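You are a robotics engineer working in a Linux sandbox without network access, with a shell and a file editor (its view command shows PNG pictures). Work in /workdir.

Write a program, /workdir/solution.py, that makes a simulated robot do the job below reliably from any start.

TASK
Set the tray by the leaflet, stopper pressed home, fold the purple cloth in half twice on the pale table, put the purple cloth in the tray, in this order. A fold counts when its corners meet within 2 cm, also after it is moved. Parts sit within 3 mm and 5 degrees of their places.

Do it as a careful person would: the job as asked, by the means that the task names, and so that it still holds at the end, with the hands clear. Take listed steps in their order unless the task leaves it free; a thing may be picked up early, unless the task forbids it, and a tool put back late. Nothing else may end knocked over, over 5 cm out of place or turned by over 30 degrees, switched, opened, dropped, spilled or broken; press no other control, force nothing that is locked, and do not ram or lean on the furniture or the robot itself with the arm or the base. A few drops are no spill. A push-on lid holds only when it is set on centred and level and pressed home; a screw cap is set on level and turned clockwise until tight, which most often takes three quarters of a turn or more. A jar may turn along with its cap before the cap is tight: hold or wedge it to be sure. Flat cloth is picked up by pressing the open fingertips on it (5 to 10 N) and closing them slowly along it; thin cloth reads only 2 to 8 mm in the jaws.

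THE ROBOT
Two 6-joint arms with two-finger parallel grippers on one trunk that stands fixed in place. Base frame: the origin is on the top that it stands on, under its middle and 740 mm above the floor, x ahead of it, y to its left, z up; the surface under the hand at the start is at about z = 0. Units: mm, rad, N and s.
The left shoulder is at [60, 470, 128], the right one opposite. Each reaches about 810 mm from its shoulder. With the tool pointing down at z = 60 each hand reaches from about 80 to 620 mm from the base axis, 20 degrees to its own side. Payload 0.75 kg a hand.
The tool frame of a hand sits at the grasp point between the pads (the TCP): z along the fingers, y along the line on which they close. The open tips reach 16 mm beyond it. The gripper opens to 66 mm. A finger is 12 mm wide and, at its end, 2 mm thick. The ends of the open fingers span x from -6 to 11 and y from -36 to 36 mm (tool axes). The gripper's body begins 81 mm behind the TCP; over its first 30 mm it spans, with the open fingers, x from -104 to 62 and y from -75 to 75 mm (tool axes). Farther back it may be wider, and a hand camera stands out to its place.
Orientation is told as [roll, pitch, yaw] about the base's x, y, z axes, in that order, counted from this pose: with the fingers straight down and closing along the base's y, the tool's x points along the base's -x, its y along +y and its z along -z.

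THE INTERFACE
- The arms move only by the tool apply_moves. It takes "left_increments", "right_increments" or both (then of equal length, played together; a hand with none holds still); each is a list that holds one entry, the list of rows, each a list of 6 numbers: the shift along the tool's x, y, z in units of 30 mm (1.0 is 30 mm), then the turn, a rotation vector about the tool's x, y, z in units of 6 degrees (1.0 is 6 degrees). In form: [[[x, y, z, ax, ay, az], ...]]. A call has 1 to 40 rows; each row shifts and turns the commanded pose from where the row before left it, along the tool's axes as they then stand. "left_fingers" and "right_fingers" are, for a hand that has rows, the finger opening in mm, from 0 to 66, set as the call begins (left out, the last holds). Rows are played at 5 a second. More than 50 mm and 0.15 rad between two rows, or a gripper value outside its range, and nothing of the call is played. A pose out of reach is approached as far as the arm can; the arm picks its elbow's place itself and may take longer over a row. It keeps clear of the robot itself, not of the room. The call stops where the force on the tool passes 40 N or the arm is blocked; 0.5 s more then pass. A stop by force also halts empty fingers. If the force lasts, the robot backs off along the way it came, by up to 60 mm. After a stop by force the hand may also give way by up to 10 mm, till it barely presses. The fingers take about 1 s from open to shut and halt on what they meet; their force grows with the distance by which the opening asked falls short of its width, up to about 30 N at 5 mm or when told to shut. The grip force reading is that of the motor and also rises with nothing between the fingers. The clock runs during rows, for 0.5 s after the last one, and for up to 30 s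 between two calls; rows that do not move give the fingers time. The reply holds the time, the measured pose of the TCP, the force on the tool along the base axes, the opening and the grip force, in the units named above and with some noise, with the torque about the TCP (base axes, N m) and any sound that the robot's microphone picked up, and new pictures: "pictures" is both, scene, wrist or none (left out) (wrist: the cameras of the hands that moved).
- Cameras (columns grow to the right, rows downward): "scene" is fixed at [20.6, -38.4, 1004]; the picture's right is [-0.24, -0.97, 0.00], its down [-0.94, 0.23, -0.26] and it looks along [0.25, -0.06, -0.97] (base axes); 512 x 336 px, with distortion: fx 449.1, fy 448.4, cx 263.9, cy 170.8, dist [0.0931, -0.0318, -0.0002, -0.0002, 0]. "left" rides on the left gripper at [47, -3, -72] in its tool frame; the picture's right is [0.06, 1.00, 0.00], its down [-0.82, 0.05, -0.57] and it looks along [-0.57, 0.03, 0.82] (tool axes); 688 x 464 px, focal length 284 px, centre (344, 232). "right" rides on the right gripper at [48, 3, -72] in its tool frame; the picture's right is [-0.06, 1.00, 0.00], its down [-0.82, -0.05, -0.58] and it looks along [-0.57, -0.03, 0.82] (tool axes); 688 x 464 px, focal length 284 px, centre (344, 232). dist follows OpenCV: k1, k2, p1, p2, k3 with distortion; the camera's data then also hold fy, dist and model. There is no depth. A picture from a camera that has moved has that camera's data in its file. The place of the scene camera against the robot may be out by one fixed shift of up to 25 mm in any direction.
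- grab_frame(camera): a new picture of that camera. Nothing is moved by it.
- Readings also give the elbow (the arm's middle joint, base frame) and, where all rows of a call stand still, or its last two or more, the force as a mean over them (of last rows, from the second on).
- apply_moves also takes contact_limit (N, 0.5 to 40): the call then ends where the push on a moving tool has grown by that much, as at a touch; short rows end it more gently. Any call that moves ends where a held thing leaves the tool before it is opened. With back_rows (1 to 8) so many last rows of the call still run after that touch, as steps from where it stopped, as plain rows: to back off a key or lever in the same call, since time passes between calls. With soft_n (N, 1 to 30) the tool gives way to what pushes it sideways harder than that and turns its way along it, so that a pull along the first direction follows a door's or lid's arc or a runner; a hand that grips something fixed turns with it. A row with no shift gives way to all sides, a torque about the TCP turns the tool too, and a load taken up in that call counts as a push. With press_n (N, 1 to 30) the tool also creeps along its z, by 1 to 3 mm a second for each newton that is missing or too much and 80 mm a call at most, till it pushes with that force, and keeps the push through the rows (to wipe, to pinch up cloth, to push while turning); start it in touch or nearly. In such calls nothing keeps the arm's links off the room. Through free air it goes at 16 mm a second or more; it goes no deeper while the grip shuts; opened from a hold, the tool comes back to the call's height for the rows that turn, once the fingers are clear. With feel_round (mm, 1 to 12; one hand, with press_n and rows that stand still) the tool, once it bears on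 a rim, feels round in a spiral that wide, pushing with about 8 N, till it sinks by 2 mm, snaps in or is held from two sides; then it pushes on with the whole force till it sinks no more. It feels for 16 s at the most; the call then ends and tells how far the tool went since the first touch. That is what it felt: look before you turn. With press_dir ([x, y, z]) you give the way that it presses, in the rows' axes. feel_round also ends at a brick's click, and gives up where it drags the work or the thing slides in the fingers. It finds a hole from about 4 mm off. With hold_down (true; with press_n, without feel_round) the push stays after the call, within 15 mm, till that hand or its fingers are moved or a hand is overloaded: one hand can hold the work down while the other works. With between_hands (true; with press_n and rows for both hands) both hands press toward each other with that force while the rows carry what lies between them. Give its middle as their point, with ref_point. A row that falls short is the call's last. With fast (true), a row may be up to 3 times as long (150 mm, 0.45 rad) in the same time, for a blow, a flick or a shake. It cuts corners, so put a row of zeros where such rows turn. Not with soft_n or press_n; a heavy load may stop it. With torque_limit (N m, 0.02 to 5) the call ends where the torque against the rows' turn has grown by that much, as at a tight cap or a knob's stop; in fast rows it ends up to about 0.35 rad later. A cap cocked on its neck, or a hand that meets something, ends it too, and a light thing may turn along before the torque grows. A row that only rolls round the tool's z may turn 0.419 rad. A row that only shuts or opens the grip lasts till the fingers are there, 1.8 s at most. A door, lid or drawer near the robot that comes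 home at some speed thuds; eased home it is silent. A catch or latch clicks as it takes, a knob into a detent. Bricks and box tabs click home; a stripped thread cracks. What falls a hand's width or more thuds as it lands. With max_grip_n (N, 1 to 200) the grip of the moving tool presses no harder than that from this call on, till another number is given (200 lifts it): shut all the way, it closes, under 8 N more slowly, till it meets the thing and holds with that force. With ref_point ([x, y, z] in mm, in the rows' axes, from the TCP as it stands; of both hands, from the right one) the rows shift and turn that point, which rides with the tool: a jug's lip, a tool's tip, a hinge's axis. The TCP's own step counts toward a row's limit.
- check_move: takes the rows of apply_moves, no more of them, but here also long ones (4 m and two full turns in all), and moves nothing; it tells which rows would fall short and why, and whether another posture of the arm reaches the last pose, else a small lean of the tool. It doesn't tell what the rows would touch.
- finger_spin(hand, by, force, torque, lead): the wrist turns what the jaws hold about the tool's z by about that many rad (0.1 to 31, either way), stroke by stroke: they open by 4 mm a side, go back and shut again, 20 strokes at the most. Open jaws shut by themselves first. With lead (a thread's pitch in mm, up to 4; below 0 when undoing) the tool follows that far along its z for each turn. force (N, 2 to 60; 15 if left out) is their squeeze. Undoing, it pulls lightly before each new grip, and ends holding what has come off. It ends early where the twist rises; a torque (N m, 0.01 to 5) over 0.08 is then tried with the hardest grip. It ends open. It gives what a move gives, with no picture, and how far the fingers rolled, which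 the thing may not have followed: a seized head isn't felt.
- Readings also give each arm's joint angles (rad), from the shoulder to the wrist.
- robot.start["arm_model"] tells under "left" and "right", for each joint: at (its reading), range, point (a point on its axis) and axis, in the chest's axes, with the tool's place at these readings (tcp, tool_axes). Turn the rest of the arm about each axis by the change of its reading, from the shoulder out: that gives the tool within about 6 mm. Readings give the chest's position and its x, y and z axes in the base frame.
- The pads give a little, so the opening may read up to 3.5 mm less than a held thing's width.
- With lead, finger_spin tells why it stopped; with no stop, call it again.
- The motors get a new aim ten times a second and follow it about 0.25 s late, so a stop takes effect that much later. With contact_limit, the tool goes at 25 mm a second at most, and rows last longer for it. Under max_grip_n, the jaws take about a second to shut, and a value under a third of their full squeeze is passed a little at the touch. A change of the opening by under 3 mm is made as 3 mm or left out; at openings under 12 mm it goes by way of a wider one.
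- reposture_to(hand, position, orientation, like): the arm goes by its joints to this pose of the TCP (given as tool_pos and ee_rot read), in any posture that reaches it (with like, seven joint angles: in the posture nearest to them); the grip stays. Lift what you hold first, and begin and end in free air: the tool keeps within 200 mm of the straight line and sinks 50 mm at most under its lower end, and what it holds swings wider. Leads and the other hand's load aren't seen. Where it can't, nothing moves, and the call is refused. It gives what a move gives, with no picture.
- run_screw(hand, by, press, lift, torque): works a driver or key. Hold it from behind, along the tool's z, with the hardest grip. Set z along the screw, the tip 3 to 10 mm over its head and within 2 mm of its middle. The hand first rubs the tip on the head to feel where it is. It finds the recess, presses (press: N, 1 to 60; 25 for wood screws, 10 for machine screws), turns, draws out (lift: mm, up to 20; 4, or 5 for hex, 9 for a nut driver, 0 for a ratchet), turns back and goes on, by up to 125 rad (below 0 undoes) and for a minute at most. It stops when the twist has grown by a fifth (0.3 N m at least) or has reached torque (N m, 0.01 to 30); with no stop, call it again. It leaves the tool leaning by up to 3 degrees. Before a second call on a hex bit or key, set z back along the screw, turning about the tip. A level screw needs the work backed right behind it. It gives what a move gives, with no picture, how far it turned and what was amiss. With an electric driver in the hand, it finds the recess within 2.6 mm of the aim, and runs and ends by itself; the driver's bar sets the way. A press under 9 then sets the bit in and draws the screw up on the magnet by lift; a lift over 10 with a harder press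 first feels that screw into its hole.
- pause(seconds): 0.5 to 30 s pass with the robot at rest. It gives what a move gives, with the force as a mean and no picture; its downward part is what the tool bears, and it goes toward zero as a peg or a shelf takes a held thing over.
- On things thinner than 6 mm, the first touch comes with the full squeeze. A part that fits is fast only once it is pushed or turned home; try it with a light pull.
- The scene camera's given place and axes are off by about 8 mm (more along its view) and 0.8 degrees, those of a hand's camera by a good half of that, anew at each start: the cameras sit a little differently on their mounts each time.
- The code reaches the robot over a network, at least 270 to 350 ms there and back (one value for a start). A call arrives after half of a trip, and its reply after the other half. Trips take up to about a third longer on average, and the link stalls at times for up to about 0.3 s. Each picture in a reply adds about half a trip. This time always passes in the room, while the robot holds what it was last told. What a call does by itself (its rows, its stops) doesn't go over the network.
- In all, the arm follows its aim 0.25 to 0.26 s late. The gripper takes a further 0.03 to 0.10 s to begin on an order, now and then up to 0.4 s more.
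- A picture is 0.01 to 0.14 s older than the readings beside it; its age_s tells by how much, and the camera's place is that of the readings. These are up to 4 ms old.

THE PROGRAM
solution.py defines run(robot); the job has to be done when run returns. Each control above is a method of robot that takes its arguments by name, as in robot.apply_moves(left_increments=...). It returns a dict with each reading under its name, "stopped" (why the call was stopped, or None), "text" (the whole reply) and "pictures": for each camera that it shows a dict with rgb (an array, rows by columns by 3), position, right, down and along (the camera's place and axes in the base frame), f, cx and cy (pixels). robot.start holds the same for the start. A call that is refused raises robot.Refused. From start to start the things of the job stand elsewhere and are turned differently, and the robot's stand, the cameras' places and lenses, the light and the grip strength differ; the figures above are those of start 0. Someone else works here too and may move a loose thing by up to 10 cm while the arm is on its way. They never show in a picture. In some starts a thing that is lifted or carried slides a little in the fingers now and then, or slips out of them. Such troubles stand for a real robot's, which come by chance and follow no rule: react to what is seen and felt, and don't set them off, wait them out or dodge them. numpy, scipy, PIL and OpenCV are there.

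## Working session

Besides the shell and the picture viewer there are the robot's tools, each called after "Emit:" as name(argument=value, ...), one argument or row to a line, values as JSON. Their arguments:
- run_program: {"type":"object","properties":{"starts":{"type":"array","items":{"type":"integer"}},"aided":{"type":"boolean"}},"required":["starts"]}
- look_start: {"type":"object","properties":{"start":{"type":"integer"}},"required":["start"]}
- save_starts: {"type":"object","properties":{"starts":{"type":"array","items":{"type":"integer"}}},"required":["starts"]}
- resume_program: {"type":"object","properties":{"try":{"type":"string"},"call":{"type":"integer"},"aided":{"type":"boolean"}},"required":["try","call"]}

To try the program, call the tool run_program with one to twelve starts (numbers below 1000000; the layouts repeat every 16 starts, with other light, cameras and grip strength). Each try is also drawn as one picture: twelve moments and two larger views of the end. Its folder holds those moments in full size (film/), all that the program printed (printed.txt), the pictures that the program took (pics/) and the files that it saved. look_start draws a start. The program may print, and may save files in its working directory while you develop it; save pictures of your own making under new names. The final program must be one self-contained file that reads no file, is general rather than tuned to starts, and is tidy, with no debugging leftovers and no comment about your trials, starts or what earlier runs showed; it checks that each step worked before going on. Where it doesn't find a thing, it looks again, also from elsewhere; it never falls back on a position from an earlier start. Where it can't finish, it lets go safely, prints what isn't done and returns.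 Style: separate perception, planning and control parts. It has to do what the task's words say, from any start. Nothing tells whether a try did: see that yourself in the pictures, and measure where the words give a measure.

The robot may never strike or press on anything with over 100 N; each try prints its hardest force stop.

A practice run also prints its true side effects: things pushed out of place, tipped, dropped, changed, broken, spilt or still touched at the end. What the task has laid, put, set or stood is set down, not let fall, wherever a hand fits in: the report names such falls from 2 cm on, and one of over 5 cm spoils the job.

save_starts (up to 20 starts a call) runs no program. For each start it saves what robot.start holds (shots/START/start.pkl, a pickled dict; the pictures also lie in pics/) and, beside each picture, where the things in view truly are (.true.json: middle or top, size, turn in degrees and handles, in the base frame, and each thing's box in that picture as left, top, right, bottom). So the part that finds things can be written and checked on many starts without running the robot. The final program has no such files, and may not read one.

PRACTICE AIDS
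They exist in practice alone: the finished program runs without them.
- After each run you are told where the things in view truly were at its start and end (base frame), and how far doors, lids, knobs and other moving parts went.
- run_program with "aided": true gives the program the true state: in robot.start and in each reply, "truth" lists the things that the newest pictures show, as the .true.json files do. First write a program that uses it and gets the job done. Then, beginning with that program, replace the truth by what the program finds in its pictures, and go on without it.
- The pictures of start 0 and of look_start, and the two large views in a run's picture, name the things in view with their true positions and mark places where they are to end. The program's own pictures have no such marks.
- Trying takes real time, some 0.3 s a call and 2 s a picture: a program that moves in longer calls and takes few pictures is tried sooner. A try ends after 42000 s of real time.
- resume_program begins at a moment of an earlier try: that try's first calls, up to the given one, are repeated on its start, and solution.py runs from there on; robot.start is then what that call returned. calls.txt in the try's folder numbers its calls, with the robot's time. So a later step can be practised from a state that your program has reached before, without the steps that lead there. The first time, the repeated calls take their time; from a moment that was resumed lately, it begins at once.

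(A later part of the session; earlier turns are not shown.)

```bash
cd /workdir && grep -c "  ok" /tmp/dry.txt; grep -v "  ok\|== layout" /tmp/dry.txt | head; for s in 81 92 90 95; do echo == $s; grep -n "tent\|hung 2\|laid 2\|sheet 2\|pinch (left)\|pinch (right)" runs/064_start$s/log.txt | grep -A8 -B1 "tent" | grep -v "^--" | cut -c1-230 | head -30; done
```

```text
16
  move cloth
== 81
114:287 t=795 pinch (left) 50 (([1.9 -1.0 3.5] 8.6)) 8.1 (4.8) (2.2)
115:290 t=800 tent 2.2 56 cloth (411 -31 1) (408 -31 1) (128 -24 1) (135 -30 6) open 0.45 top 55
116:292 t=802 tent 2.2 30 cloth (401 -38 1) (399 -37 1) (136 -30 1) (143 -36 6) open 0.43 top 58
117:294 t=805 tent 2.2 14.2 cloth (392 -44 1) (391 -41 1) (140 -32 1) (148 -37 6) open 0.41 top 64
118:296 t=807 tent 2.2 2.8 cloth (384 -46 1) (384 -43 1) (142 -32 1) (158 -42 7) open 0.39 top 69
120:299 t=818 hung 2 [126 49 156] cloth (129 -102 47) (115 -89 38) (114 -71 10) (97 -87 42) open 0.08 top 176
122:301 t=824 laid 2 [313 45 12.2] cloth (201 -99 1) (192 -86 11) (162 -70 1) (195 -91 13) open 0.26 top 25
124:306 t=839 sheet 2 [248 -17.3] [18.0 2.0] 4.71 0.731 [4.4 13.4 25.7 10.2] [2.6 10.1 5.7 2.7] TRUE pairs 6 15 max 49
127:315 t=863 pinch (right) 40 (([0.3 1.5 2.8] 7.9)) 7.9 (2.5) (1.8)
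135:325 t=898 pinch (left) 40 (([1.4 -0.1 1.2] 11.5)) 8.1 (2.2) (2.2)
140:337 t=936 pinch (right) 40 (([0.7 0.6 1.2] 8.3)) 8.3 (3.1) (1.8)
171:407 t=1131 pinch (left) 50 (([0.8 -2.9 3.3] 10.3)) 7.9 (3) (2.6)
172:410 t=1136 tent 2.6 56 cloth (409 -35 1) (408 -33 1) (135 -30 1) (137 -31 3) open 0.44 top 57
173:412 t=1139 tent 2.6 30.1 cloth (400 -38 1) (400 -36 1) (143 -35 1) (146 -37 3) open 0.42 top 60
174:414 t=1141 tent 2.6 15.9 cloth (391 -42 1) (391 -40 1) (142 -34 1) (149 -39 2) open 0.41 top 66
175:416 t=1144 tent 2.6 3.2 cloth (386 -44 1) (386 -41 1) (145 -34 1) (159 -44 3) open 0.39 top 73
177:419 t=1154 hung 2 [125 52 155] cloth (134 -101 44) (123 -91 37) (108 -80 16) (110 -96 41) open 0.08 top 173
179:421 t=1160 laid 2 [315 49 13.1] cloth (198 -100 1) (194 -93 8) (170 -82 5) (197 -97 9) open 0.26 top 24
181:426 t=1180 sheet 2 [252 -19.5] [13.0 1.5] 3.71 0.77 [1.9 10.6 18.1 6.1] [2.0 8.6 3.3 2.7] TRUE pairs 4 9 max 35
184:433 t=1202 pinch (left) 40 (([0.2 -1.3 2.9] 8.4)) 8 (2) (1.9)
197:452 t=1262 pinch (right) 40 (([-1.0 2.6 1.7] 6.8)) 4.5 (3.1) (2.8)
210:469 t=1323 pinch (left) 40 (([1.4 -1.0 2.1] 11.1)) 8.1 (1.8) (1.6)
218:481 t=1356 pinch (right) 40 (([0.3 3.2 2.3] 13)) 4.8 (1.8) (1.6)
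223:497 t=1407 pinch (left) 40 (([2.1 -0.1 3.2] 15.8)) 7.9 (2.6) (2.2)
== 92
94:260 t=648 pinch (right) 50 (([0.7 1.0 2.8] 11.7)) 7.8 (4.4) (3.4)
95:263 t=652 tent 3.4 56 cloth (419 -33 7) (414 -35 4) (139 -45 1) (143 -40 7) open 0.45 top 57
96:265 t=655 tent 3.4 30 cloth (417 -35 7) (412 -37 5) (141 -45 1) (145 -39 7) open 0.44 top 61
97:267 t=658 tent 3.4 16.5 cloth (414 -36 7) (410 -38 5) (145 -44 1) (150 -39 7) open 0.43 top 68
98:269 t=660 tent 3.4 2.3 cloth (411 -38 7) (406 -40 5) (150 -44 1) (155 -38 7) open 0.41 top 74
100:272 t=670 hung 2 [126 -9.9 158] cloth (160 12 27) (146 3 19) (132 9 16) (109 13 26) open 0.07 top 171
102:274 t=676 laid 2 [312 -11.6 13.6] cloth (190 18 1) (181 8 1) (178 14 2) (186 17 9) open 0.26 top 24
104:279 t=691 sheet 2 [250 -57] [6.0 0.5] -0.573 0.944 [4.6 6.3 7.3 3.7] [1.8 1.8 1.8 2.4] TRUE pairs 7 9 max 13
116:305 t=759 sheet 2 [326 -362] [1.0 5.5] 13.7 0.967 [2.3 2.4 0.4 1.3] [2.5 1.5 2.2 1.7] TRUE pairs 6 8 max 13
120:322 t=820 pinch (right) 40 (([1.1 0.4 2.8] 15.6)) 7.9 (2.1) (1.7)
128:335 t=862 pinch (left) 40 (([1.1 -3.1 2.2] 2.3)) 8.1 (2.3) (2.3)
133:349 t=915 pinch (right) 40 (([-0.1 0.9 1.0] 10.8)) 8 (2.1) (1.5)
165:420 t=1102 pinch (right) 40 (([1.0 -0.7 1.2] 17.6)) 8 (2.1) (1.7)
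320:736 t=1988 pinch (right) 50 (([1.7 2.2 2.8] 10.6)) 7.8 (2.9) (2.9)
321:739 t=1993 tent 2.9 56 cloth (143 -45 9) (151 -39 4) (413 -52 16) (413 -50 7) open 0.43 top 56
322:741 t=1995 tent 2.9 28.9 cloth (144 -45 9) (152 -39 4) (407 -50 16) (408 -49 8) open 0.42 top 60
323:743 t=1997 tent 2.9 15.4 cloth (148 -46 10) (160 -38 3) (398 -46 16) (399 -44 8) open 0.4 top 67
324:745 t=2000 tent 2.9 2.5 cloth (151 -48 10) (166 -37 1) (389 -41 16) (390 -40 8) open 0.38 top 72
326:748 t=2010 hung 2 [126 -10.1 158] cloth (123 -7 9) (115 12 41) (149 9 46) (142 11 43) open 0.09 top 184
328:750 t=2015 laid 2 [312 -13.1 13.5] cloth (172 -4 9) (200 14 17) (217 18 10) (203 14 6) open 0.26 top 31
330:755 t=2030 sheet 2 [251 -57] [16.0 -2.5] -1.58 0.699 [6.1 19.3 9.3 7.7] [9.5 5.9 3.0 4.5] TRUE pairs 13 15 max 50
== 90
140:376 t=984 pinch (left) 50 (([1.7 -1.2 4.3] 9.4)) 7.9 (4.7) (2.1)
141:379 t=990 tent 2.1 55.9 cloth (412 -39 2) (412 -39 1) (129 -33 1) (136 -30 2) open 0.44 top 55
142:381 t=992 tent 2.1 29.9 cloth (406 -40 2) (406 -41 1) (135 -39 1) (142 -35 2) open 0.43 top 61
143:383 t=994 tent 2.1 16.1 cloth (399 -44 1) (402 -42 1) (138 -39 1) (146 -36 3) open 0.42 top 66
144:385 t=996 tent 2.1 2.6 cloth (386 -50 1) (389 -47 1) (152 -45 1) (158 -39 2) open 0.39 top 71
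146:388 t=1007 hung 2 [124 43 157] cloth (126 -96 36) (129 -91 26) (107 -94 28) (100 -85 38) open 0.08 top 182
148:390 t=1013 laid 2 [313 43 11.5] cloth (195 -98 1) (182 -91 1) (183 -97 2) (192 -90 6) open 0.25 top 35
150:395 t=1028 sheet 2 [256 -20.1] [6.5 0.5] 4.43 0.931 [6.1 7.6 3.5 4.6] [1.9 1.8 1.8 2.7] TRUE pairs 6 11 max 15
162:423 t=1100 sheet 2 [347 -306] [3.5 5.5] 14 0.937 [1.9 4.1 3.6 2.8] [1.6 1.9 3.1 1.8] TRUE pairs 4 11 max 14
166:442 t=1164 pinch (right) 40 (([1.3 0.4 2.9] 18)) 7.9 (4.7) (1.8)
179:461 t=1232 pinch (left) 40 (([2.4 -3.4 4.8] 3.1)) 7.9 (1.8) (1.8)
187:472 t=1265 pinch (right) 40 (([1.5 1.7 3.5] 8)) 4 (1.6) (1.6)
192:485 t=1306 pinch (left) 40 (([0.2 -0.0 2.3] 11.4)) 7.9 (2.6) (2.1)
223:555 t=1501 pinch (left) 50 (([0.6 -1.4 4.2] 8.5)) 7.9 (3.9) (3.9)
224:558 t=1506 tent 3.9 55.9 cloth (410 -36 1) (406 -38 1) (132 -38 7) (136 -29 1) open 0.45 top 57
225:560 t=1509 tent 3.9 29.6 cloth (395 -44 1) (391 -46 1) (141 -42 7) (144 -32 1) open 0.42 top 62
226:562 t=1512 tent 3.9 15.6 cloth (394 -44 1) (390 -45 1) (146 -44 7) (148 -34 1) open 0.41 top 69
227:564 t=1514 tent 3.9 3.1 cloth (388 -44 1) (383 -45 1) (155 -47 6) (157 -37 1) open 0.38 top 74
229:567 t=1525 hung 2 [126 43 158] cloth (114 -86 29) (130 -87 34) (109 -97 40) (120 -80 34) open 0.07 top 180
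231:569 t=1531 laid 2 [314 42 9.9] cloth (186 -92 8) (196 -93 5) (196 -99 10) (191 -81 4) open 0.25 top 30
233:574 t=1547 sheet 2 [259 -15.8] [6.5 1.5] 5.29 0.893 [6.2 5.3 7.7 0.6] [2.8 2.4 2.7 3.0] TRUE pairs 8 12 max 19
245:602 t=1619 sheet 2 [349 -332] [1.5 5.5] 11.6 0.873 [4.4 4.3 -1.1 2.8] [4.0 2.0 2.5 3.1] TRUE pairs 7 9 max 18
249:621 t=1682 pinch (right) 40 (([2.1 0.6 3.4] 12.1)) 8 (3.9) (3.4)
262:639 t=1752 pinch (left) 40 (([1.3 -0.8 1.6] 9.6)) 8.1 (5.7) (1.6)
270:650 t=1783 pinch (right) 40 (([0.1 4.4 5.1] 2.6)) 4.3 (1.8) (1.8)
275:663 t=1823 pinch (left) 40 (([1.4 -0.9 2.5] 14.4)) 8.1 (2.6) (2.1)
== 95
134:380 t=971 pinch (left) 50 (([1.4 -2.1 0.9] 12.5)) 8.1 (6.7) (3.4)
135:383 t=977 tent 3.4 56 cloth (142 -22 2) (143 -22 1) (411 -38 1) (406 -37 6) open 0.41 top 62
136:385 t=979 tent 3.4 30 cloth (143 -22 2) (144 -22 1) (409 -36 1) (405 -36 6) open 0.41 top 66
137:387 t=982 tent 3.4 16.5 cloth (144 -22 2) (145 -22 1) (403 -37 1) (397 -37 6) open 0.39 top 71
138:389 t=984 tent 3.4 2.8 cloth (159 -32 1) (158 -30 1) (392 -41 1) (389 -39 6) open 0.37 top 77
140:392 t=995 hung 2 [126 46 157] cloth (116 -79 27) (118 -74 23) (141 -85 25) (149 -84 34) open 0.07 top 174
142:394 t=1001 laid 2 [313 44 9.7] cloth (186 -82 3) (182 -79 2) (183 -91 1) (195 -93 1) open 0.25 top 25
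144:399 t=1016 sheet 2 [257 -15.0] [6.5 4.0] 1.58 0.938 [4.2 5.3 3.3 7.7] [2.8 1.9 2.2 2.4] TRUE pairs 5 9 max 19
154:426 t=1075 sheet 2 [250 -15.0] [7.0 4.0] 2.44 0.953 [3.5 5.0 3.9 6.8] [2.1 2.0 1.7 2.5] TRUE pairs 7 10 max 18
164:450 t=1130 sheet 2 [242 -14.2] [6.5 4.0] 3.57 0.951 [3.2 5.0 3.3 6.2] [2.1 2.4 2.1 2.4] TRUE pairs 7 10 max 19
174:472 t=1184 sheet 2 [231 -14.9] [6.0 4.0] 4.28 0.946 [3.3 4.8 4.0 6.6] [2.2 2.5 1.6 2.8] TRUE pairs 7 10 max 19
177:479 t=1202 pinch (right) 40 (([0.6 0.0 0.6] 6.8)) 3.8 (2) (2)
185:489 t=1238 pinch (left) 40 (([-0.2 -0.8 -0.4] 12.2)) 8.1 (2.2) (2.2)
```

```bash
cd /workdir && cat dev/lib.py | head -60; ls runs/064_start81 | grep -n "tent\|two\|hung" | tr '\n' ' '
```

```text
import glob, pickle, sys
exec("".join(open(f).read() for f in sorted(glob.glob('/workdir/src/[0-8]*.py'))))
def load_views(run):
    out = []
    for d in pickle.load(open(f'/workdir/runs/{run}/views.pkl', 'rb')):
        v = View(d['hand'], cv2.imread(f"/workdir/runs/{run}/{d['name']}.png")[:, :, ::-1].copy(), d['f'], d['centre'], Pose(*d['camera']), Pose(*d['tool']), d['q'], d['opening'], d.get('cast', (0., 0.)))
        v.name, v.truth, v.clock = d['name'], d['truth'], d['clock']; out.append(v)
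    return out
def circle3(c, r, z, n=40): return np.array([[c[0] + r * np.cos(a), c[1] + r * np.sin(a), z] for a in np.linspace(0, 6.283, n)])
def rect3(t, z, key='centre'):
    a = np.radians(t['yaw']); u, w = along(a) * t['size'][0] / 2, along(a + np.pi / 2) * t['size'][1] / 2; c = np.array(t[key][:2])
    return np.array([at(c + i * u + j * w, z) for i, j in ((1, 1), (1, -1), (-1, -1), (-1, 1), (1, 1))])
def draw(v, curves, S=2, gamma=0.8, colour=(0, 255, 0)):
    im = (255 * (cv2.resize(v.rgb[:, :, ::-1], None, fx=S, fy=S, interpolation=cv2.INTER_CUBIC) / 255.) ** gamma).astype(np.uint8)
    for c in curves:
        p = (v.project(c) + .5) * S - .5
        if len(p) == 1: cv2.circle(im, tuple(np.round(p[0]).astype(int)), 2, colour, -1)
        else: cv2.polylines(im, [np.round(p * 16).astype(np.int32)], False, colour, 1, cv2.LINE_AA, 4)
    return im
def recal(run):
    """views of a run, with poses from a fresh calibration on its survey"""
    st = pickle.load(open("/workdir/shots/0/start.pkl", "rb")); arms = {h: Arm(h, st) for h in HANDS}; vs = load_views(run); f = f"/workdir/runs/{run}/recal.pkl"
    if not os.path.exists(f):
        sv = [v for v in vs if "survey" in v.name]
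        cal = Calibration(sv, {h: a.chain for h, a in arms.items()}, {h: [v.tool.inverse() @ v.camera for v in sv if v.hand == h][0] for h in HANDS}); cal.solve()
        pickle.dump(({h: (cal.result(h)[0], cal.result(h)[1].p, cal.result(h)[1].R) for h in HANDS}, cal.points), open(f, "wb"))
    c, pts = pickle.load(open(f, "rb"))
    for v in vs: v.tool = arms[v.hand].chain.forward(v.q + c[v.hand][0]); v.camera = v.tool @ Pose(*c[v.hand][1:])
    return vs, pts
def crop(v, P, half=45, S=5, curves=(), gamma=0.8):
    im = np.pad(draw(v, curves, S, gamma), ((half * S,) * 2, (half * S,) * 2, (0, 0))); c = np.clip(v.project(P), 0, (687, 463)).astype(int) * S
    return im[c[1]:c[1] + 2 * half * S, c[0]:c[0] + 2 * half * S]
def sheet(ims, cols, name="v/a.png"):
    ims = list(ims) + [0 * ims[0]] * (-len(ims) % cols); cv2.imwrite("/workdir/" + name, np.vstack([np.hstack(ims[i:i + cols]) for i in range(0, len(ims), cols)]))
class Mock:
    """kinematic stand-in: follows rows exactly, shows the start pictures"""
    class Refused(Exception): pass
    def __init__(s, k=0):
        s.start = pickle.load(open(f"/workdir/shots/{k}/start.pkl", "rb")); s.arms = {h: Arm(h, s.start) for h in HANDS}; s.state = dict(s.start, text="", stopped=None)
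        s.cmd = {h: a.chain.forward(a.command) for h, a in s.arms.items()}; s.rows = 0
    def apply_moves(s, **kw):
        for h, a in s.arms.items():
            for r in kw.get(h + "_increments", [[]])[0]:
                r = np.array(r); assert np.linalg.norm(r[:3]) * 30 <= 50 and np.linalg.norm(r[3:]) * np.radians(6) <= .15
                s.cmd[h] = s.cmd[h] @ Pose(r[:3] * 30, turn(r[3:] * np.radians(6))); s.rows += 1
                q = a.chain.inverse(s.cmd[h]); sag, fr = a.lag(q); a.q = np.clip(a.q, q - sag - fr, q - sag + fr)
            p = a.chain.forward(a.q); s.state[h + "_tool_pos"] = p.p; s.state[h + "_ee_rot"] = Rotation.from_matrix(p.R @ TOOL_DOWN).as_euler("xyz")
            s.state[h + "_joint angles"] = np.insert(a.q, 2, 0); s.state[h + "_opening"] = max(2.0, kw.get(h + "_fingers", s.state[h + "_opening"]))
        return dict(s.state)
    def grab_frame(s, camera): return dict(s.state)
    def pause(s, seconds): return dict(s.state)
120:d118_hung_scene.png 129:d127_hung_scene.png 144:d142_hung_scene.png 153:d151_tent_right.png 154:d152_tent_right.png 155:d153_tent_right.png 156:d154_tent_right.png 157:d155_two_left.png 158:d156_hung_scene.png 175:d173_hung_scene.png 184:d182_hung_scene.png 199:d197_hung_scene.png 208:d206_tent_right.png 209:d207_tent_right.png 210:d208_tent_right.png 211:d209_tent_right.png 212:d210_two_left.png 213:d211_hung_scene.png 260:d258_hung_scene.png 277:d275_hung_scene.png 292:d290_hung_scene.png 307:d305_hung_scene.png 316:d314_hung_scene.png 
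```

```bash
cd /workdir && cat > dev/j1.py <<'EOF'
# rows: per fold-2 event: last tent views, 'two' view, following Tover
import sys, glob, cv2, numpy as np, re
rows=[]
for run in sys.argv[1].split(','):
    fs=sorted(glob.glob(f'/workdir/runs/{run}/d*.png'))
    for i,f in enumerate(fs):
        if '_two_' in f:
            t=[g for g in fs[i:] if 'Tover' in g][0]
            def c(g): 
                im=cv2.imread(g)[130:330,224:464]; return cv2.resize(im,None,fx=1.5,fy=1.5,interpolation=cv2.INTER_CUBIC)
            T=cv2.imread(t)[190:430,240:500]; T=cv2.resize(T,(325,300))
            r=np.hstack([c(fs[i-3]),c(fs[i-1]),c(f),T]); cv2.putText(r,run[-7:],(5,15),0,.5,(0,255,255),1); rows.append(r)
cv2.imwrite('/workdir/v/a.png',np.vstack(rows[int(sys.argv[2]):int(sys.argv[3])]))
EOF
python3 dev/j1.py 064_start81,064_start92 0 4
```

```text
(no output)
```

View /workdir/v/a.png

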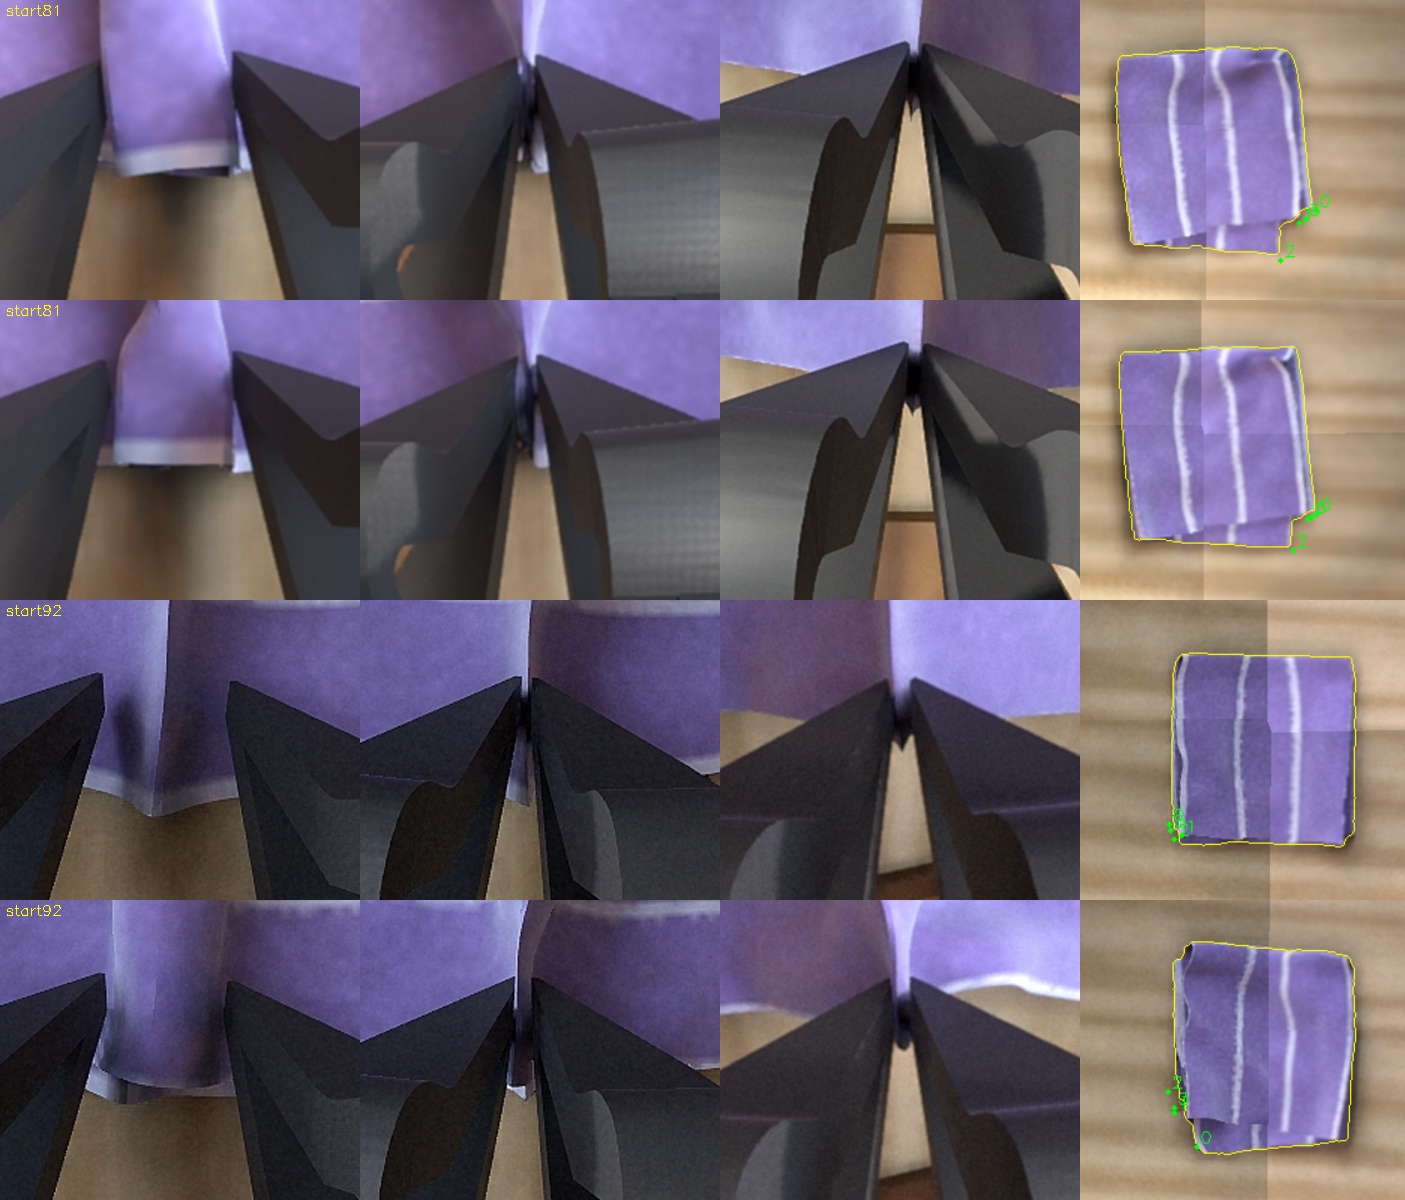

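```bash
cd /workdir && python3 dev/j1.py 064_start90,064_start95,059_start75 0 4; ls -d runs/05[0-9]_* | tr '\n' ' '; for r in runs/05[0-9]_*; do n=$(ls $r | grep -c _two_); [ $n -gt 0 ] && echo $r $n; done
```

```text
runs/050_start35 runs/051_start35 runs/052_start35 runs/053_start35 runs/054_start35 runs/055_start35 runs/056_start33 runs/056_start36 runs/056_start38 runs/056_start39 runs/056_start41 runs/056_start42 runs/056_start45 runs/056_start46 runs/057_start46 runs/058_start46 runs/059_start38 runs/059_start46 runs/059_start64 runs/059_start66 runs/059_start67 runs/059_start69 runs/059_start72 runs/059_start75 runs/050_start35 1
runs/051_start35 1
runs/052_start35 1
runs/054_start35 1
runs/055_start35 1
runs/056_start36 2
runs/056_start39 1
runs/056_start41 1
runs/056_start45 1
runs/059_start75 2
```

View /workdir/v/a.png

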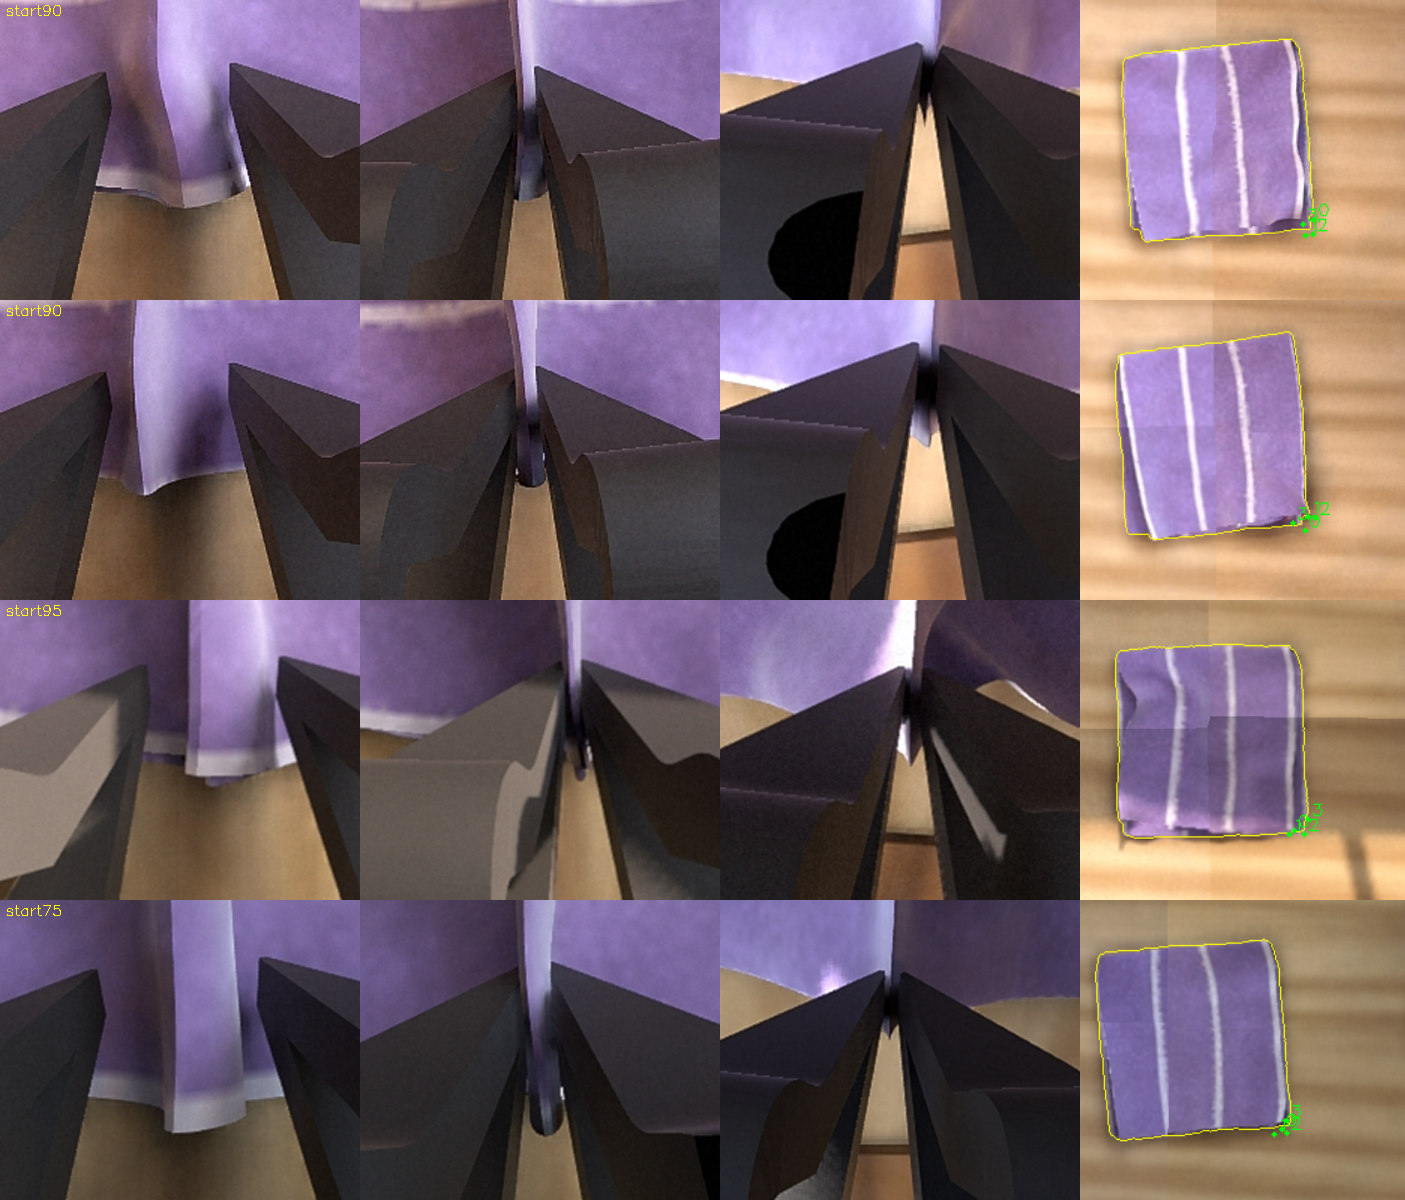

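```bash
cd /workdir && cat > dev/j2.py <<'EOF'
import sys, glob, cv2, numpy as np, re
rows=[]
for run in sys.argv[1].split(','):
    fs=sorted(glob.glob(f'/workdir/runs/{run}/d*.png'))
    for i,f in enumerate(fs):
        if '_two_' in f:
            def c(g): 
                im=cv2.imread(g)[40:300,200:490]; return (255*(im/255.)**0.9).astype(np.uint8)
            r=np.hstack([c(g) for g in fs[i-4:i+1]]); cv2.putText(r,run[-7:],(5,15),0,.5,(0,255,255),1); rows.append(r)
cv2.imwrite('/workdir/v/a.png',np.vstack(rows[int(sys.argv[2]):int(sys.argv[3])]))
EOF
python3 dev/j2.py 064_start81,064_start92,064_start90 0 5; for r in 056 059; do python3 dev/s2.py $r | grep -o "LAY2@[0-9]* S2@[0-9]*([^)]*)" ; done
```

```text
LAY2@393 S2@398(ex 20,4 sup 0.517 c30 s19.6 T26/43/78)
LAY2@513 S2@518(ex 14,6 sup 0.619 c22 s10.9 T6/7/49)
LAY2@569 S2@574(ex 6,2 sup 0.955 c5 s3.2 T10/11/20)
LAY2@425 S2@430(ex 6,17 sup 0.738 c16 s9.5 T8/11/45)
LAY2@322 S2@327(ex 4,2 sup 0.963 c6 s2.4 T4/6/14)
LAY2@335 S2@340(ex 5,1 sup 0.959 c5 s2.2 T7/10/16)
LAY2@616 S2@621(ex 6,2 sup 0.787 c13 s8.7 T7/9/19)
```

View /workdir/v/a.png

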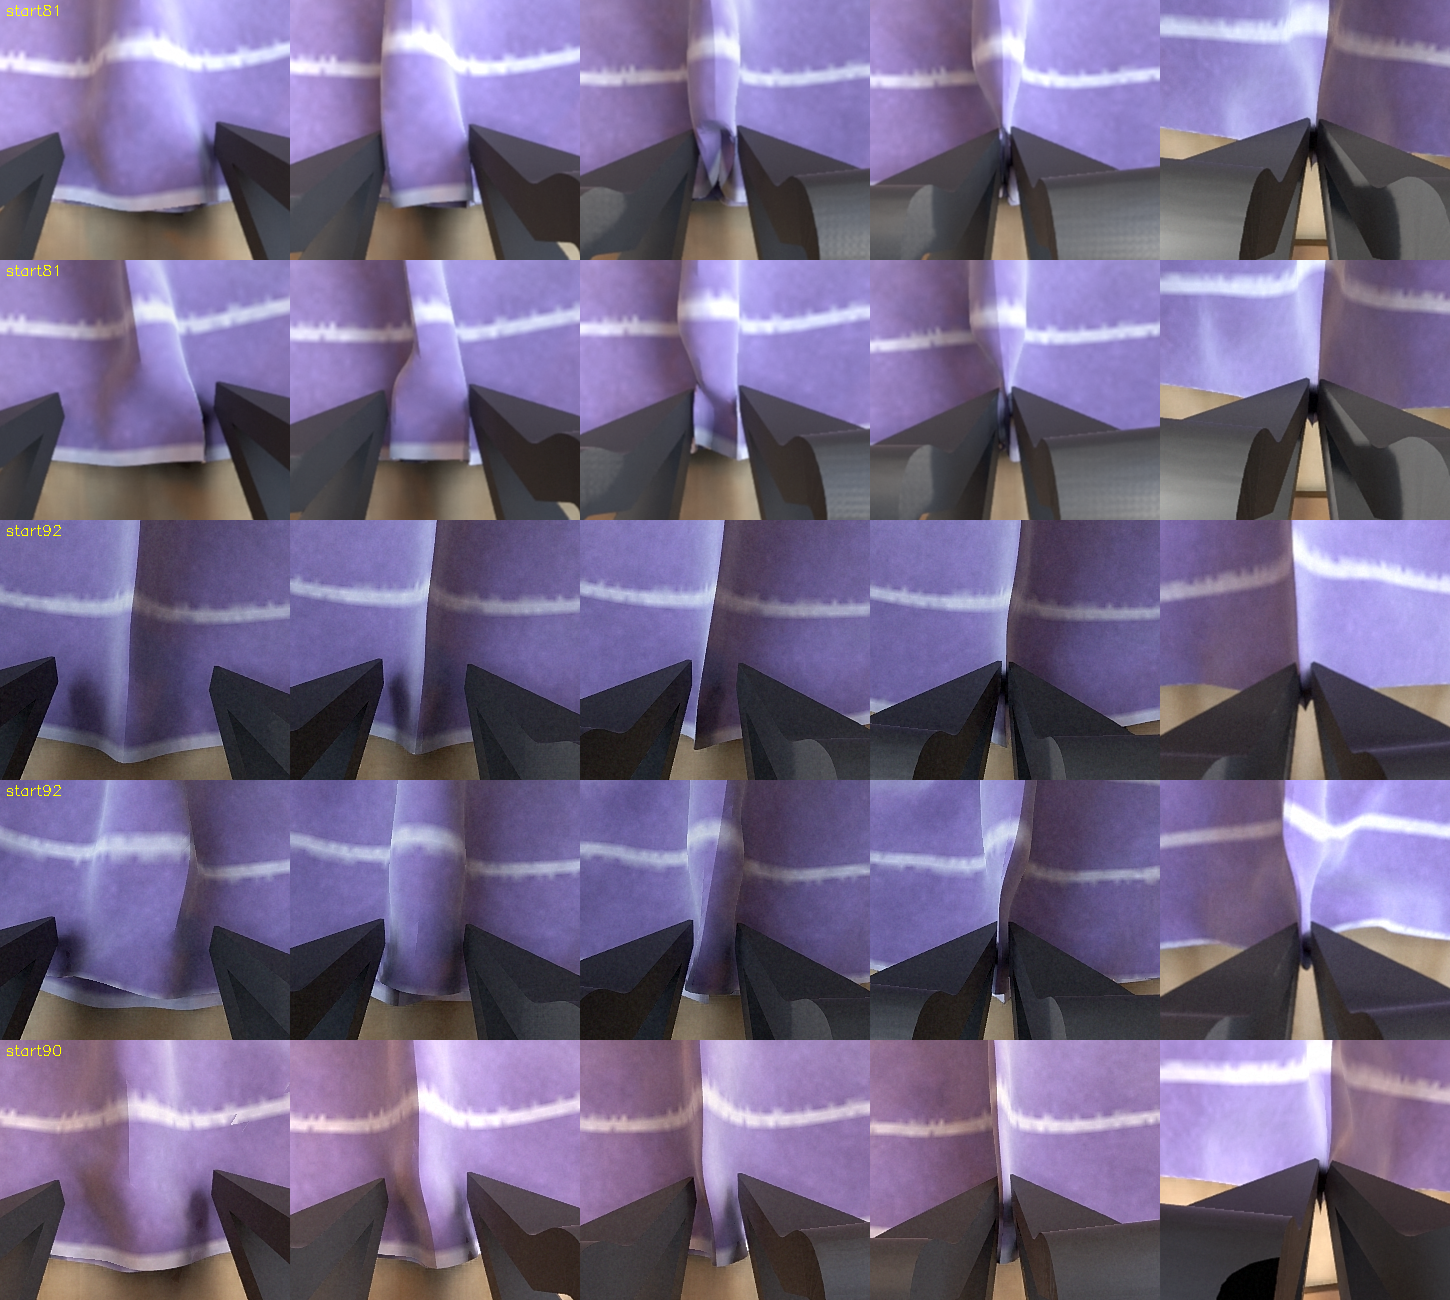

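```bash
cd /workdir; for r in 045 046 047 048 049 050 051 052 053 054 055; do f=$(ls -d runs/${r}_*); echo == $f; grep -h "VAR\|var\|tent\|hung 2\|sheet 2" $f/log.txt 2>/dev/null| cut -c1-170 | head -8; done; cat dev/x1.py; cat dev/x7.py
```

```text
== runs/045_start35
None t=570 VARIANT 0 ((0.3 7 50) (0 5 50) (0.15 6 50) (0.3 7 50) (0 5 50) (0.15 6 50))
== runs/046_start35
None t=570 VARIANT 0 (32 0.5 22 22)
12 t=608 tent 3.2 cloth (136 -14 1) (138 -11 2) (405 -21 2) (407 -25 1) open 0.43 top 59
20 t=622 hung 2 [214 -3.5 161] cloth (218 -130 34) (219 -126 44) (245 -119 42) (246 -121 37) open 0.08 top 186
28 t=645 sheet 2 [336 -64] [8.0 1.5] 4.43 0.907 [7.9 4.9 1.4 3.0] [3.3 1.8 2.8 2.8] TRUE pairs 4 6 max 18
== runs/047_start35
None t=570 VARIANT 0 (12 30 3)
14 t=610 tent 3.6 cloth (136 -15 1) (138 -13 2) (403 -22 2) (404 -26 1) open 0.43 top 59
18 t=621 hung 2 [215 -3.5 161] cloth (225 -129 39) (220 -124 46) (232 -135 45) (234 -131 41) open 0.09 top 187
26 t=644 sheet 2 [381 -63] [7.5 2.5] 2.01 0.917 [5.7 8.6 3.7 4.3] [2.1 2.3 2.1 2.7] TRUE pairs 4 7 max 16
== runs/048_start33 runs/048_start36 runs/048_start38 runs/048_start39 runs/048_start41 runs/048_start42 runs/048_start45 runs/048_start46 runs/048_start48 runs/048_start53
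265 t=714 tent 2.1 cloth (401 -27 6) (400 -25 7) (139 -33 1) (138 -34 1) open 0.43 top 61
269 t=726 hung 2 [190 -4.2 172] cloth (172 5 48) (201 19 62) (136 11 57) (150 15 50) open 0.09 top 193
277 t=754 sheet 2 [313 -61] [7.5 5.5] -1.72 0.858 [3.3 2.2 11.2 10.3] [1.8 2.2 5.5 1.9] TRUE pairs 4 12 max 23
423 t=1172 tent 2.4 cloth (133 -41 1) (138 -38 2) (404 -29 9) (410 -26 2) open 0.44 top 60
427 t=1184 hung 2 [192 -4.4 171] cloth (225 9 60) (200 27 69) (235 12 56) (221 -10 25) open 0.09 top 190
435 t=1212 sheet 2 [342 -43] [13.0 7.0] -7.29 0.629 [19.5 20.3 10.4 6.3] [9.1 9.7 9.8 4.9] TRUE pairs 7 8 max 54
== runs/049_start35
None t=570 VARIANT 0 (32 0.4 5)
12 t=608 tent 4 cloth (136 -15 1) (138 -12 2) (406 -23 2) (408 -27 1) open 0.44 top 55
18 t=626 hung 2 [125 46 161] cloth (125 -90 47) (123 -83 47) (142 -86 48) (138 -90 47) open 0.08 top 185
25 t=647 sheet 2 [252 -15.0] [5.0 2.0] 5 0.924 [3.9 5.3 4.0 2.5] [2.1 2.7 3.4 2.9] TRUE pairs 2 3 max 7
== runs/050_start35
None t=570 VARIANT 0 (32 0.4 5)
12 t=608 tent 3.6 cloth (133 -15 1) (135 -13 2) (406 -22 2) (407 -26 1) open 0.44 top 57
18 t=626 hung 2 [125 46 161] cloth (122 -84 36) (110 -86 48) (142 -85 41) (146 -82 32) open 0.08 top 177
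25 t=647 sheet 2 [249 -17.3] [6.0 2.5] 2.85 0.896 [4.7 10.2 5.8 5.6] [1.8 1.9 3.5 2.5] TRUE pairs 6 6 max 20
50 t=713 sheet 2 [346 -324] [-7.0 14.5] 2.42 0.589 [7.3 8.4 10.8 2.8] [7.9 4.5 3.6 16.5] TRUE pairs 13 31 max 79
== runs/051_start35
None t=570 VARIANT 0 (32 0.4 5)
12 t=604 tent 2.4 cloth (134 -14 1) (136 -12 2) (405 -22 2) (407 -26 1) open 0.43 top 58
21 t=625 hung 2 [126 45 160] cloth (109 -76 28) (91 -73 52) (140 -84 44) (125 -75 37) open 0.08 top 182
28 t=647 sheet 2 [247 -11.0] [11.5 3.0] -1 0.856 [6.7 15.8 7.7 4.1] [2.1 3.2 2.7 2.3] TRUE pairs 4 10 max 25
== runs/052_start35
None t=570 VARIANT 0 (75 0.4 20)
13 t=610 tent 2.4 cloth (141 -11 1) (143 -9 2) (397 -18 2) (399 -22 1) open 0.41 top 71
15 t=611 tent 2.4 cloth (146 -11 1) (148 -9 2) (392 -17 2) (393 -21 1) open 0.4 top 74
17 t=613 tent 2.4 cloth (156 -9 1) (159 -7 2) (380 -9 2) (381 -13 1) open 0.35 top 91
23 t=627 hung 2 [125 46 160] cloth (138 -62 41) (135 -58 46) (148 -83 53) (146 -85 50) open 0.12 top 187
30 t=649 sheet 2 [251 -8.7] [8.0 1.5] 3.57 0.831 [6.0 7.6 2.9 6.4] [3.6 3.1 3.5 2.5] TRUE pairs 7 11 max 45
55 t=714 sheet 2 [344 -328] [-3.5 14.0] 0.573 0.692 [15.1 9.6 2.9 15.4] [7.5 1.6 9.1 3.6] TRUE pairs 13 15 max 71
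== runs/053_start35
15 t=608 tent 2.4 65.6 cloth (135 -14 1) (137 -11 2) (406 -19 2) (407 -23 1) open 0.43 top 60
17 t=610 tent 2.4 55.6 cloth (137 -14 1) (139 -11 2) (403 -18 2) (404 -22 1) open 0.42 top 61
19 t=613 tent 2.4 30.4 cloth (149 -13 1) (152 -11 2) (389 -13 2) (391 -17 1) open 0.38 top 77
21 t=615 tent 2.4 15.6 cloth (152 -13 1) (155 -11 2) (384 -14 2) (386 -18 1) open 0.37 top 79
23 t=617 tent 2.4 3.2 cloth (161 -15 1) (165 -13 2) (371 -16 2) (371 -21 1) open 0.34 top 88
26 t=626 hung 2 [127 45 158] cloth (110 -79 40) (104 -74 47) (133 -66 43) (128 -68 40) open 0.11 top 182
33 t=648 sheet 2 [258 -8.6] [8.0 8.0] 6.43 0.776 [15.0 13.7 2.6 5.4] [11.0 2.0 3.2 2.6] TRUE pairs 6 10 max 20
62 t=725 sheet 2 [342 -311] [6.0 13.5] -2.99 0.802 [6.2 3.4 5.8 8.3] [3.8 2.9 2.9 4.1] TRUE pairs 8 8 max 13
== runs/054_start35
13 t=608 tent 2.4 55.6 cloth (135 -8 1) (136 -5 2) (406 -18 2) (407 -22 1) open 0.44 top 61
15 t=610 tent 2.4 30.4 cloth (138 -10 1) (140 -7 2) (394 -24 2) (395 -28 1) open 0.42 top 65
17 t=613 tent 2.4 16.4 cloth (142 -11 1) (144 -9 2) (393 -23 2) (395 -27 1) open 0.41 top 71
19 t=615 tent 2.4 3.2 cloth (151 -15 1) (154 -13 2) (384 -24 2) (385 -28 1) open 0.38 top 75
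22 t=625 hung 2 [125 45 151] cloth (118 -89 22) (113 -85 26) (144 -85 26) (125 -88 22) open 0.08 top 172
29 t=646 sheet 2 [256 -18.9] [6.0 4.5] 4.43 0.933 [4.5 6.4 3.2 4.3] [2.4 2.5 2.7 1.9] TRUE pairs 3 5 max 9
58 t=704 sheet 2 [346 -319] [5.5 10.0] -2.01 0.856 [1.4 5.7 1.9 4.0] [5.3 2.3 3.6 2.4] TRUE pairs 1 4 max 6
== runs/055_start35
13 t=611 tent 3.6 55.6 cloth (132 -10 1) (134 -7 2) (407 -18 2) (409 -22 1) open 0.44 top 60
15 t=614 tent 3.6 30 cloth (138 -13 1) (140 -10 2) (398 -22 2) (399 -26 1) open 0.42 top 65
17 t=617 tent 3.6 16.8 cloth (141 -13 1) (142 -11 2) (396 -22 2) (397 -26 1) open 0.41 top 70
19 t=619 tent 3.6 3.2 cloth (152 -16 1) (154 -14 2) (386 -24 2) (387 -28 1) open 0.38 top 75
22 t=629 hung 2 [126 45 150] cloth (123 -89 21) (113 -84 24) (146 -86 26) (130 -88 21) open 0.07 top 170
29 t=650 sheet 2 [256 -20.5] [6.0 5.0] 4.86 0.939 [4.0 6.9 3.3 4.1] [2.3 2.2 2.4 2.1] TRUE pairs 4 4 max 8
59 t=710 sheet 2 [338 -310] [5.5 12.5] 4.14 0.855 [1.6 5.8 2.5 4.2] [5.2 1.9 3.7 2.0] TRUE pairs 3 4 max 6
def state(robot, runs):
    c = robot.start["clock"]; key = min(runs, key=lambda k: abs(k - c)); run, job = runs[key]
    robot = Spy(robot); crew = resumed_crew(robot, run); job(crew, ClothWork(crew))
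def nextvar(V):
    f = "/workdir/dev/counter"; k = int(open(f).read()); open(f, "w").write(str(k + 1)); say("VARIANT", k, V[k % len(V)]); return V[k % len(V)]
def my_scoop(self, pose, outward, span):
    V = DEV["V"]; arm = self.arms["right"]
    def snap(tag):
        keep(self.rig.look("left"), "side"); say(tag, arm.opening, arm.tips, arm.force, cl())
    edge = pose.apply(TIPS)
    self.crew.travel("left", tips_at(at(edge[:2] + (-15, 135), 30), hand_axes(-np.pi / 2, 0.95)), opening=66)
    anchor, lead = pose.apply(TIPS)[:2] - span / 2 * along(outward), 0.0
    snap("before")
    down = self.touch_down({"right": pose}, span)["right"]
    snap("down")
    for opening in np.linspace(span, 14, 5)[1:]:
        goal = down.shifted(at(((opening - span) / 2 - lead) * along(outward), 0))
        self.rig.move({"right": goal}, fingers={"right": opening}, touching=True)
        creep = (arm.tips[:2] - anchor) @ along(outward) - arm.opening / 2
        lead = np.clip(lead + 0.7 * creep, -4, 6)
        snap("step %.1f" % creep)
    goal = goal.shifted(at(-4 * along(outward), 0))
    self.rig.move({"right": goal}, fingers={"right": 0}, touching=True, rest=4)
    snap("shut")
    self.rig.fingers({"right": 0}, rows=2)
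    self.lift_off({"right": arm.pose})
    snap("lifted"); say("scooped", arm.opening, spread())
    self.crew.park("left")

def trial(crew, cw):
    DEV["V"] = V = nextvar([dict(depth=31), dict(depth=15), dict(depth=20)])
    ClothWork.scoop = my_scoop
    top = cw.overview(); sheet = top.folded(2) or top.rectangle(np.array([145, 145.]))
    cw.stow(top, sheet, V["depth"]) and cw.is_stowed()

def run(robot): state(robot, {880: ("059_start75", trial), 851: ("056_start45", trial)})
```

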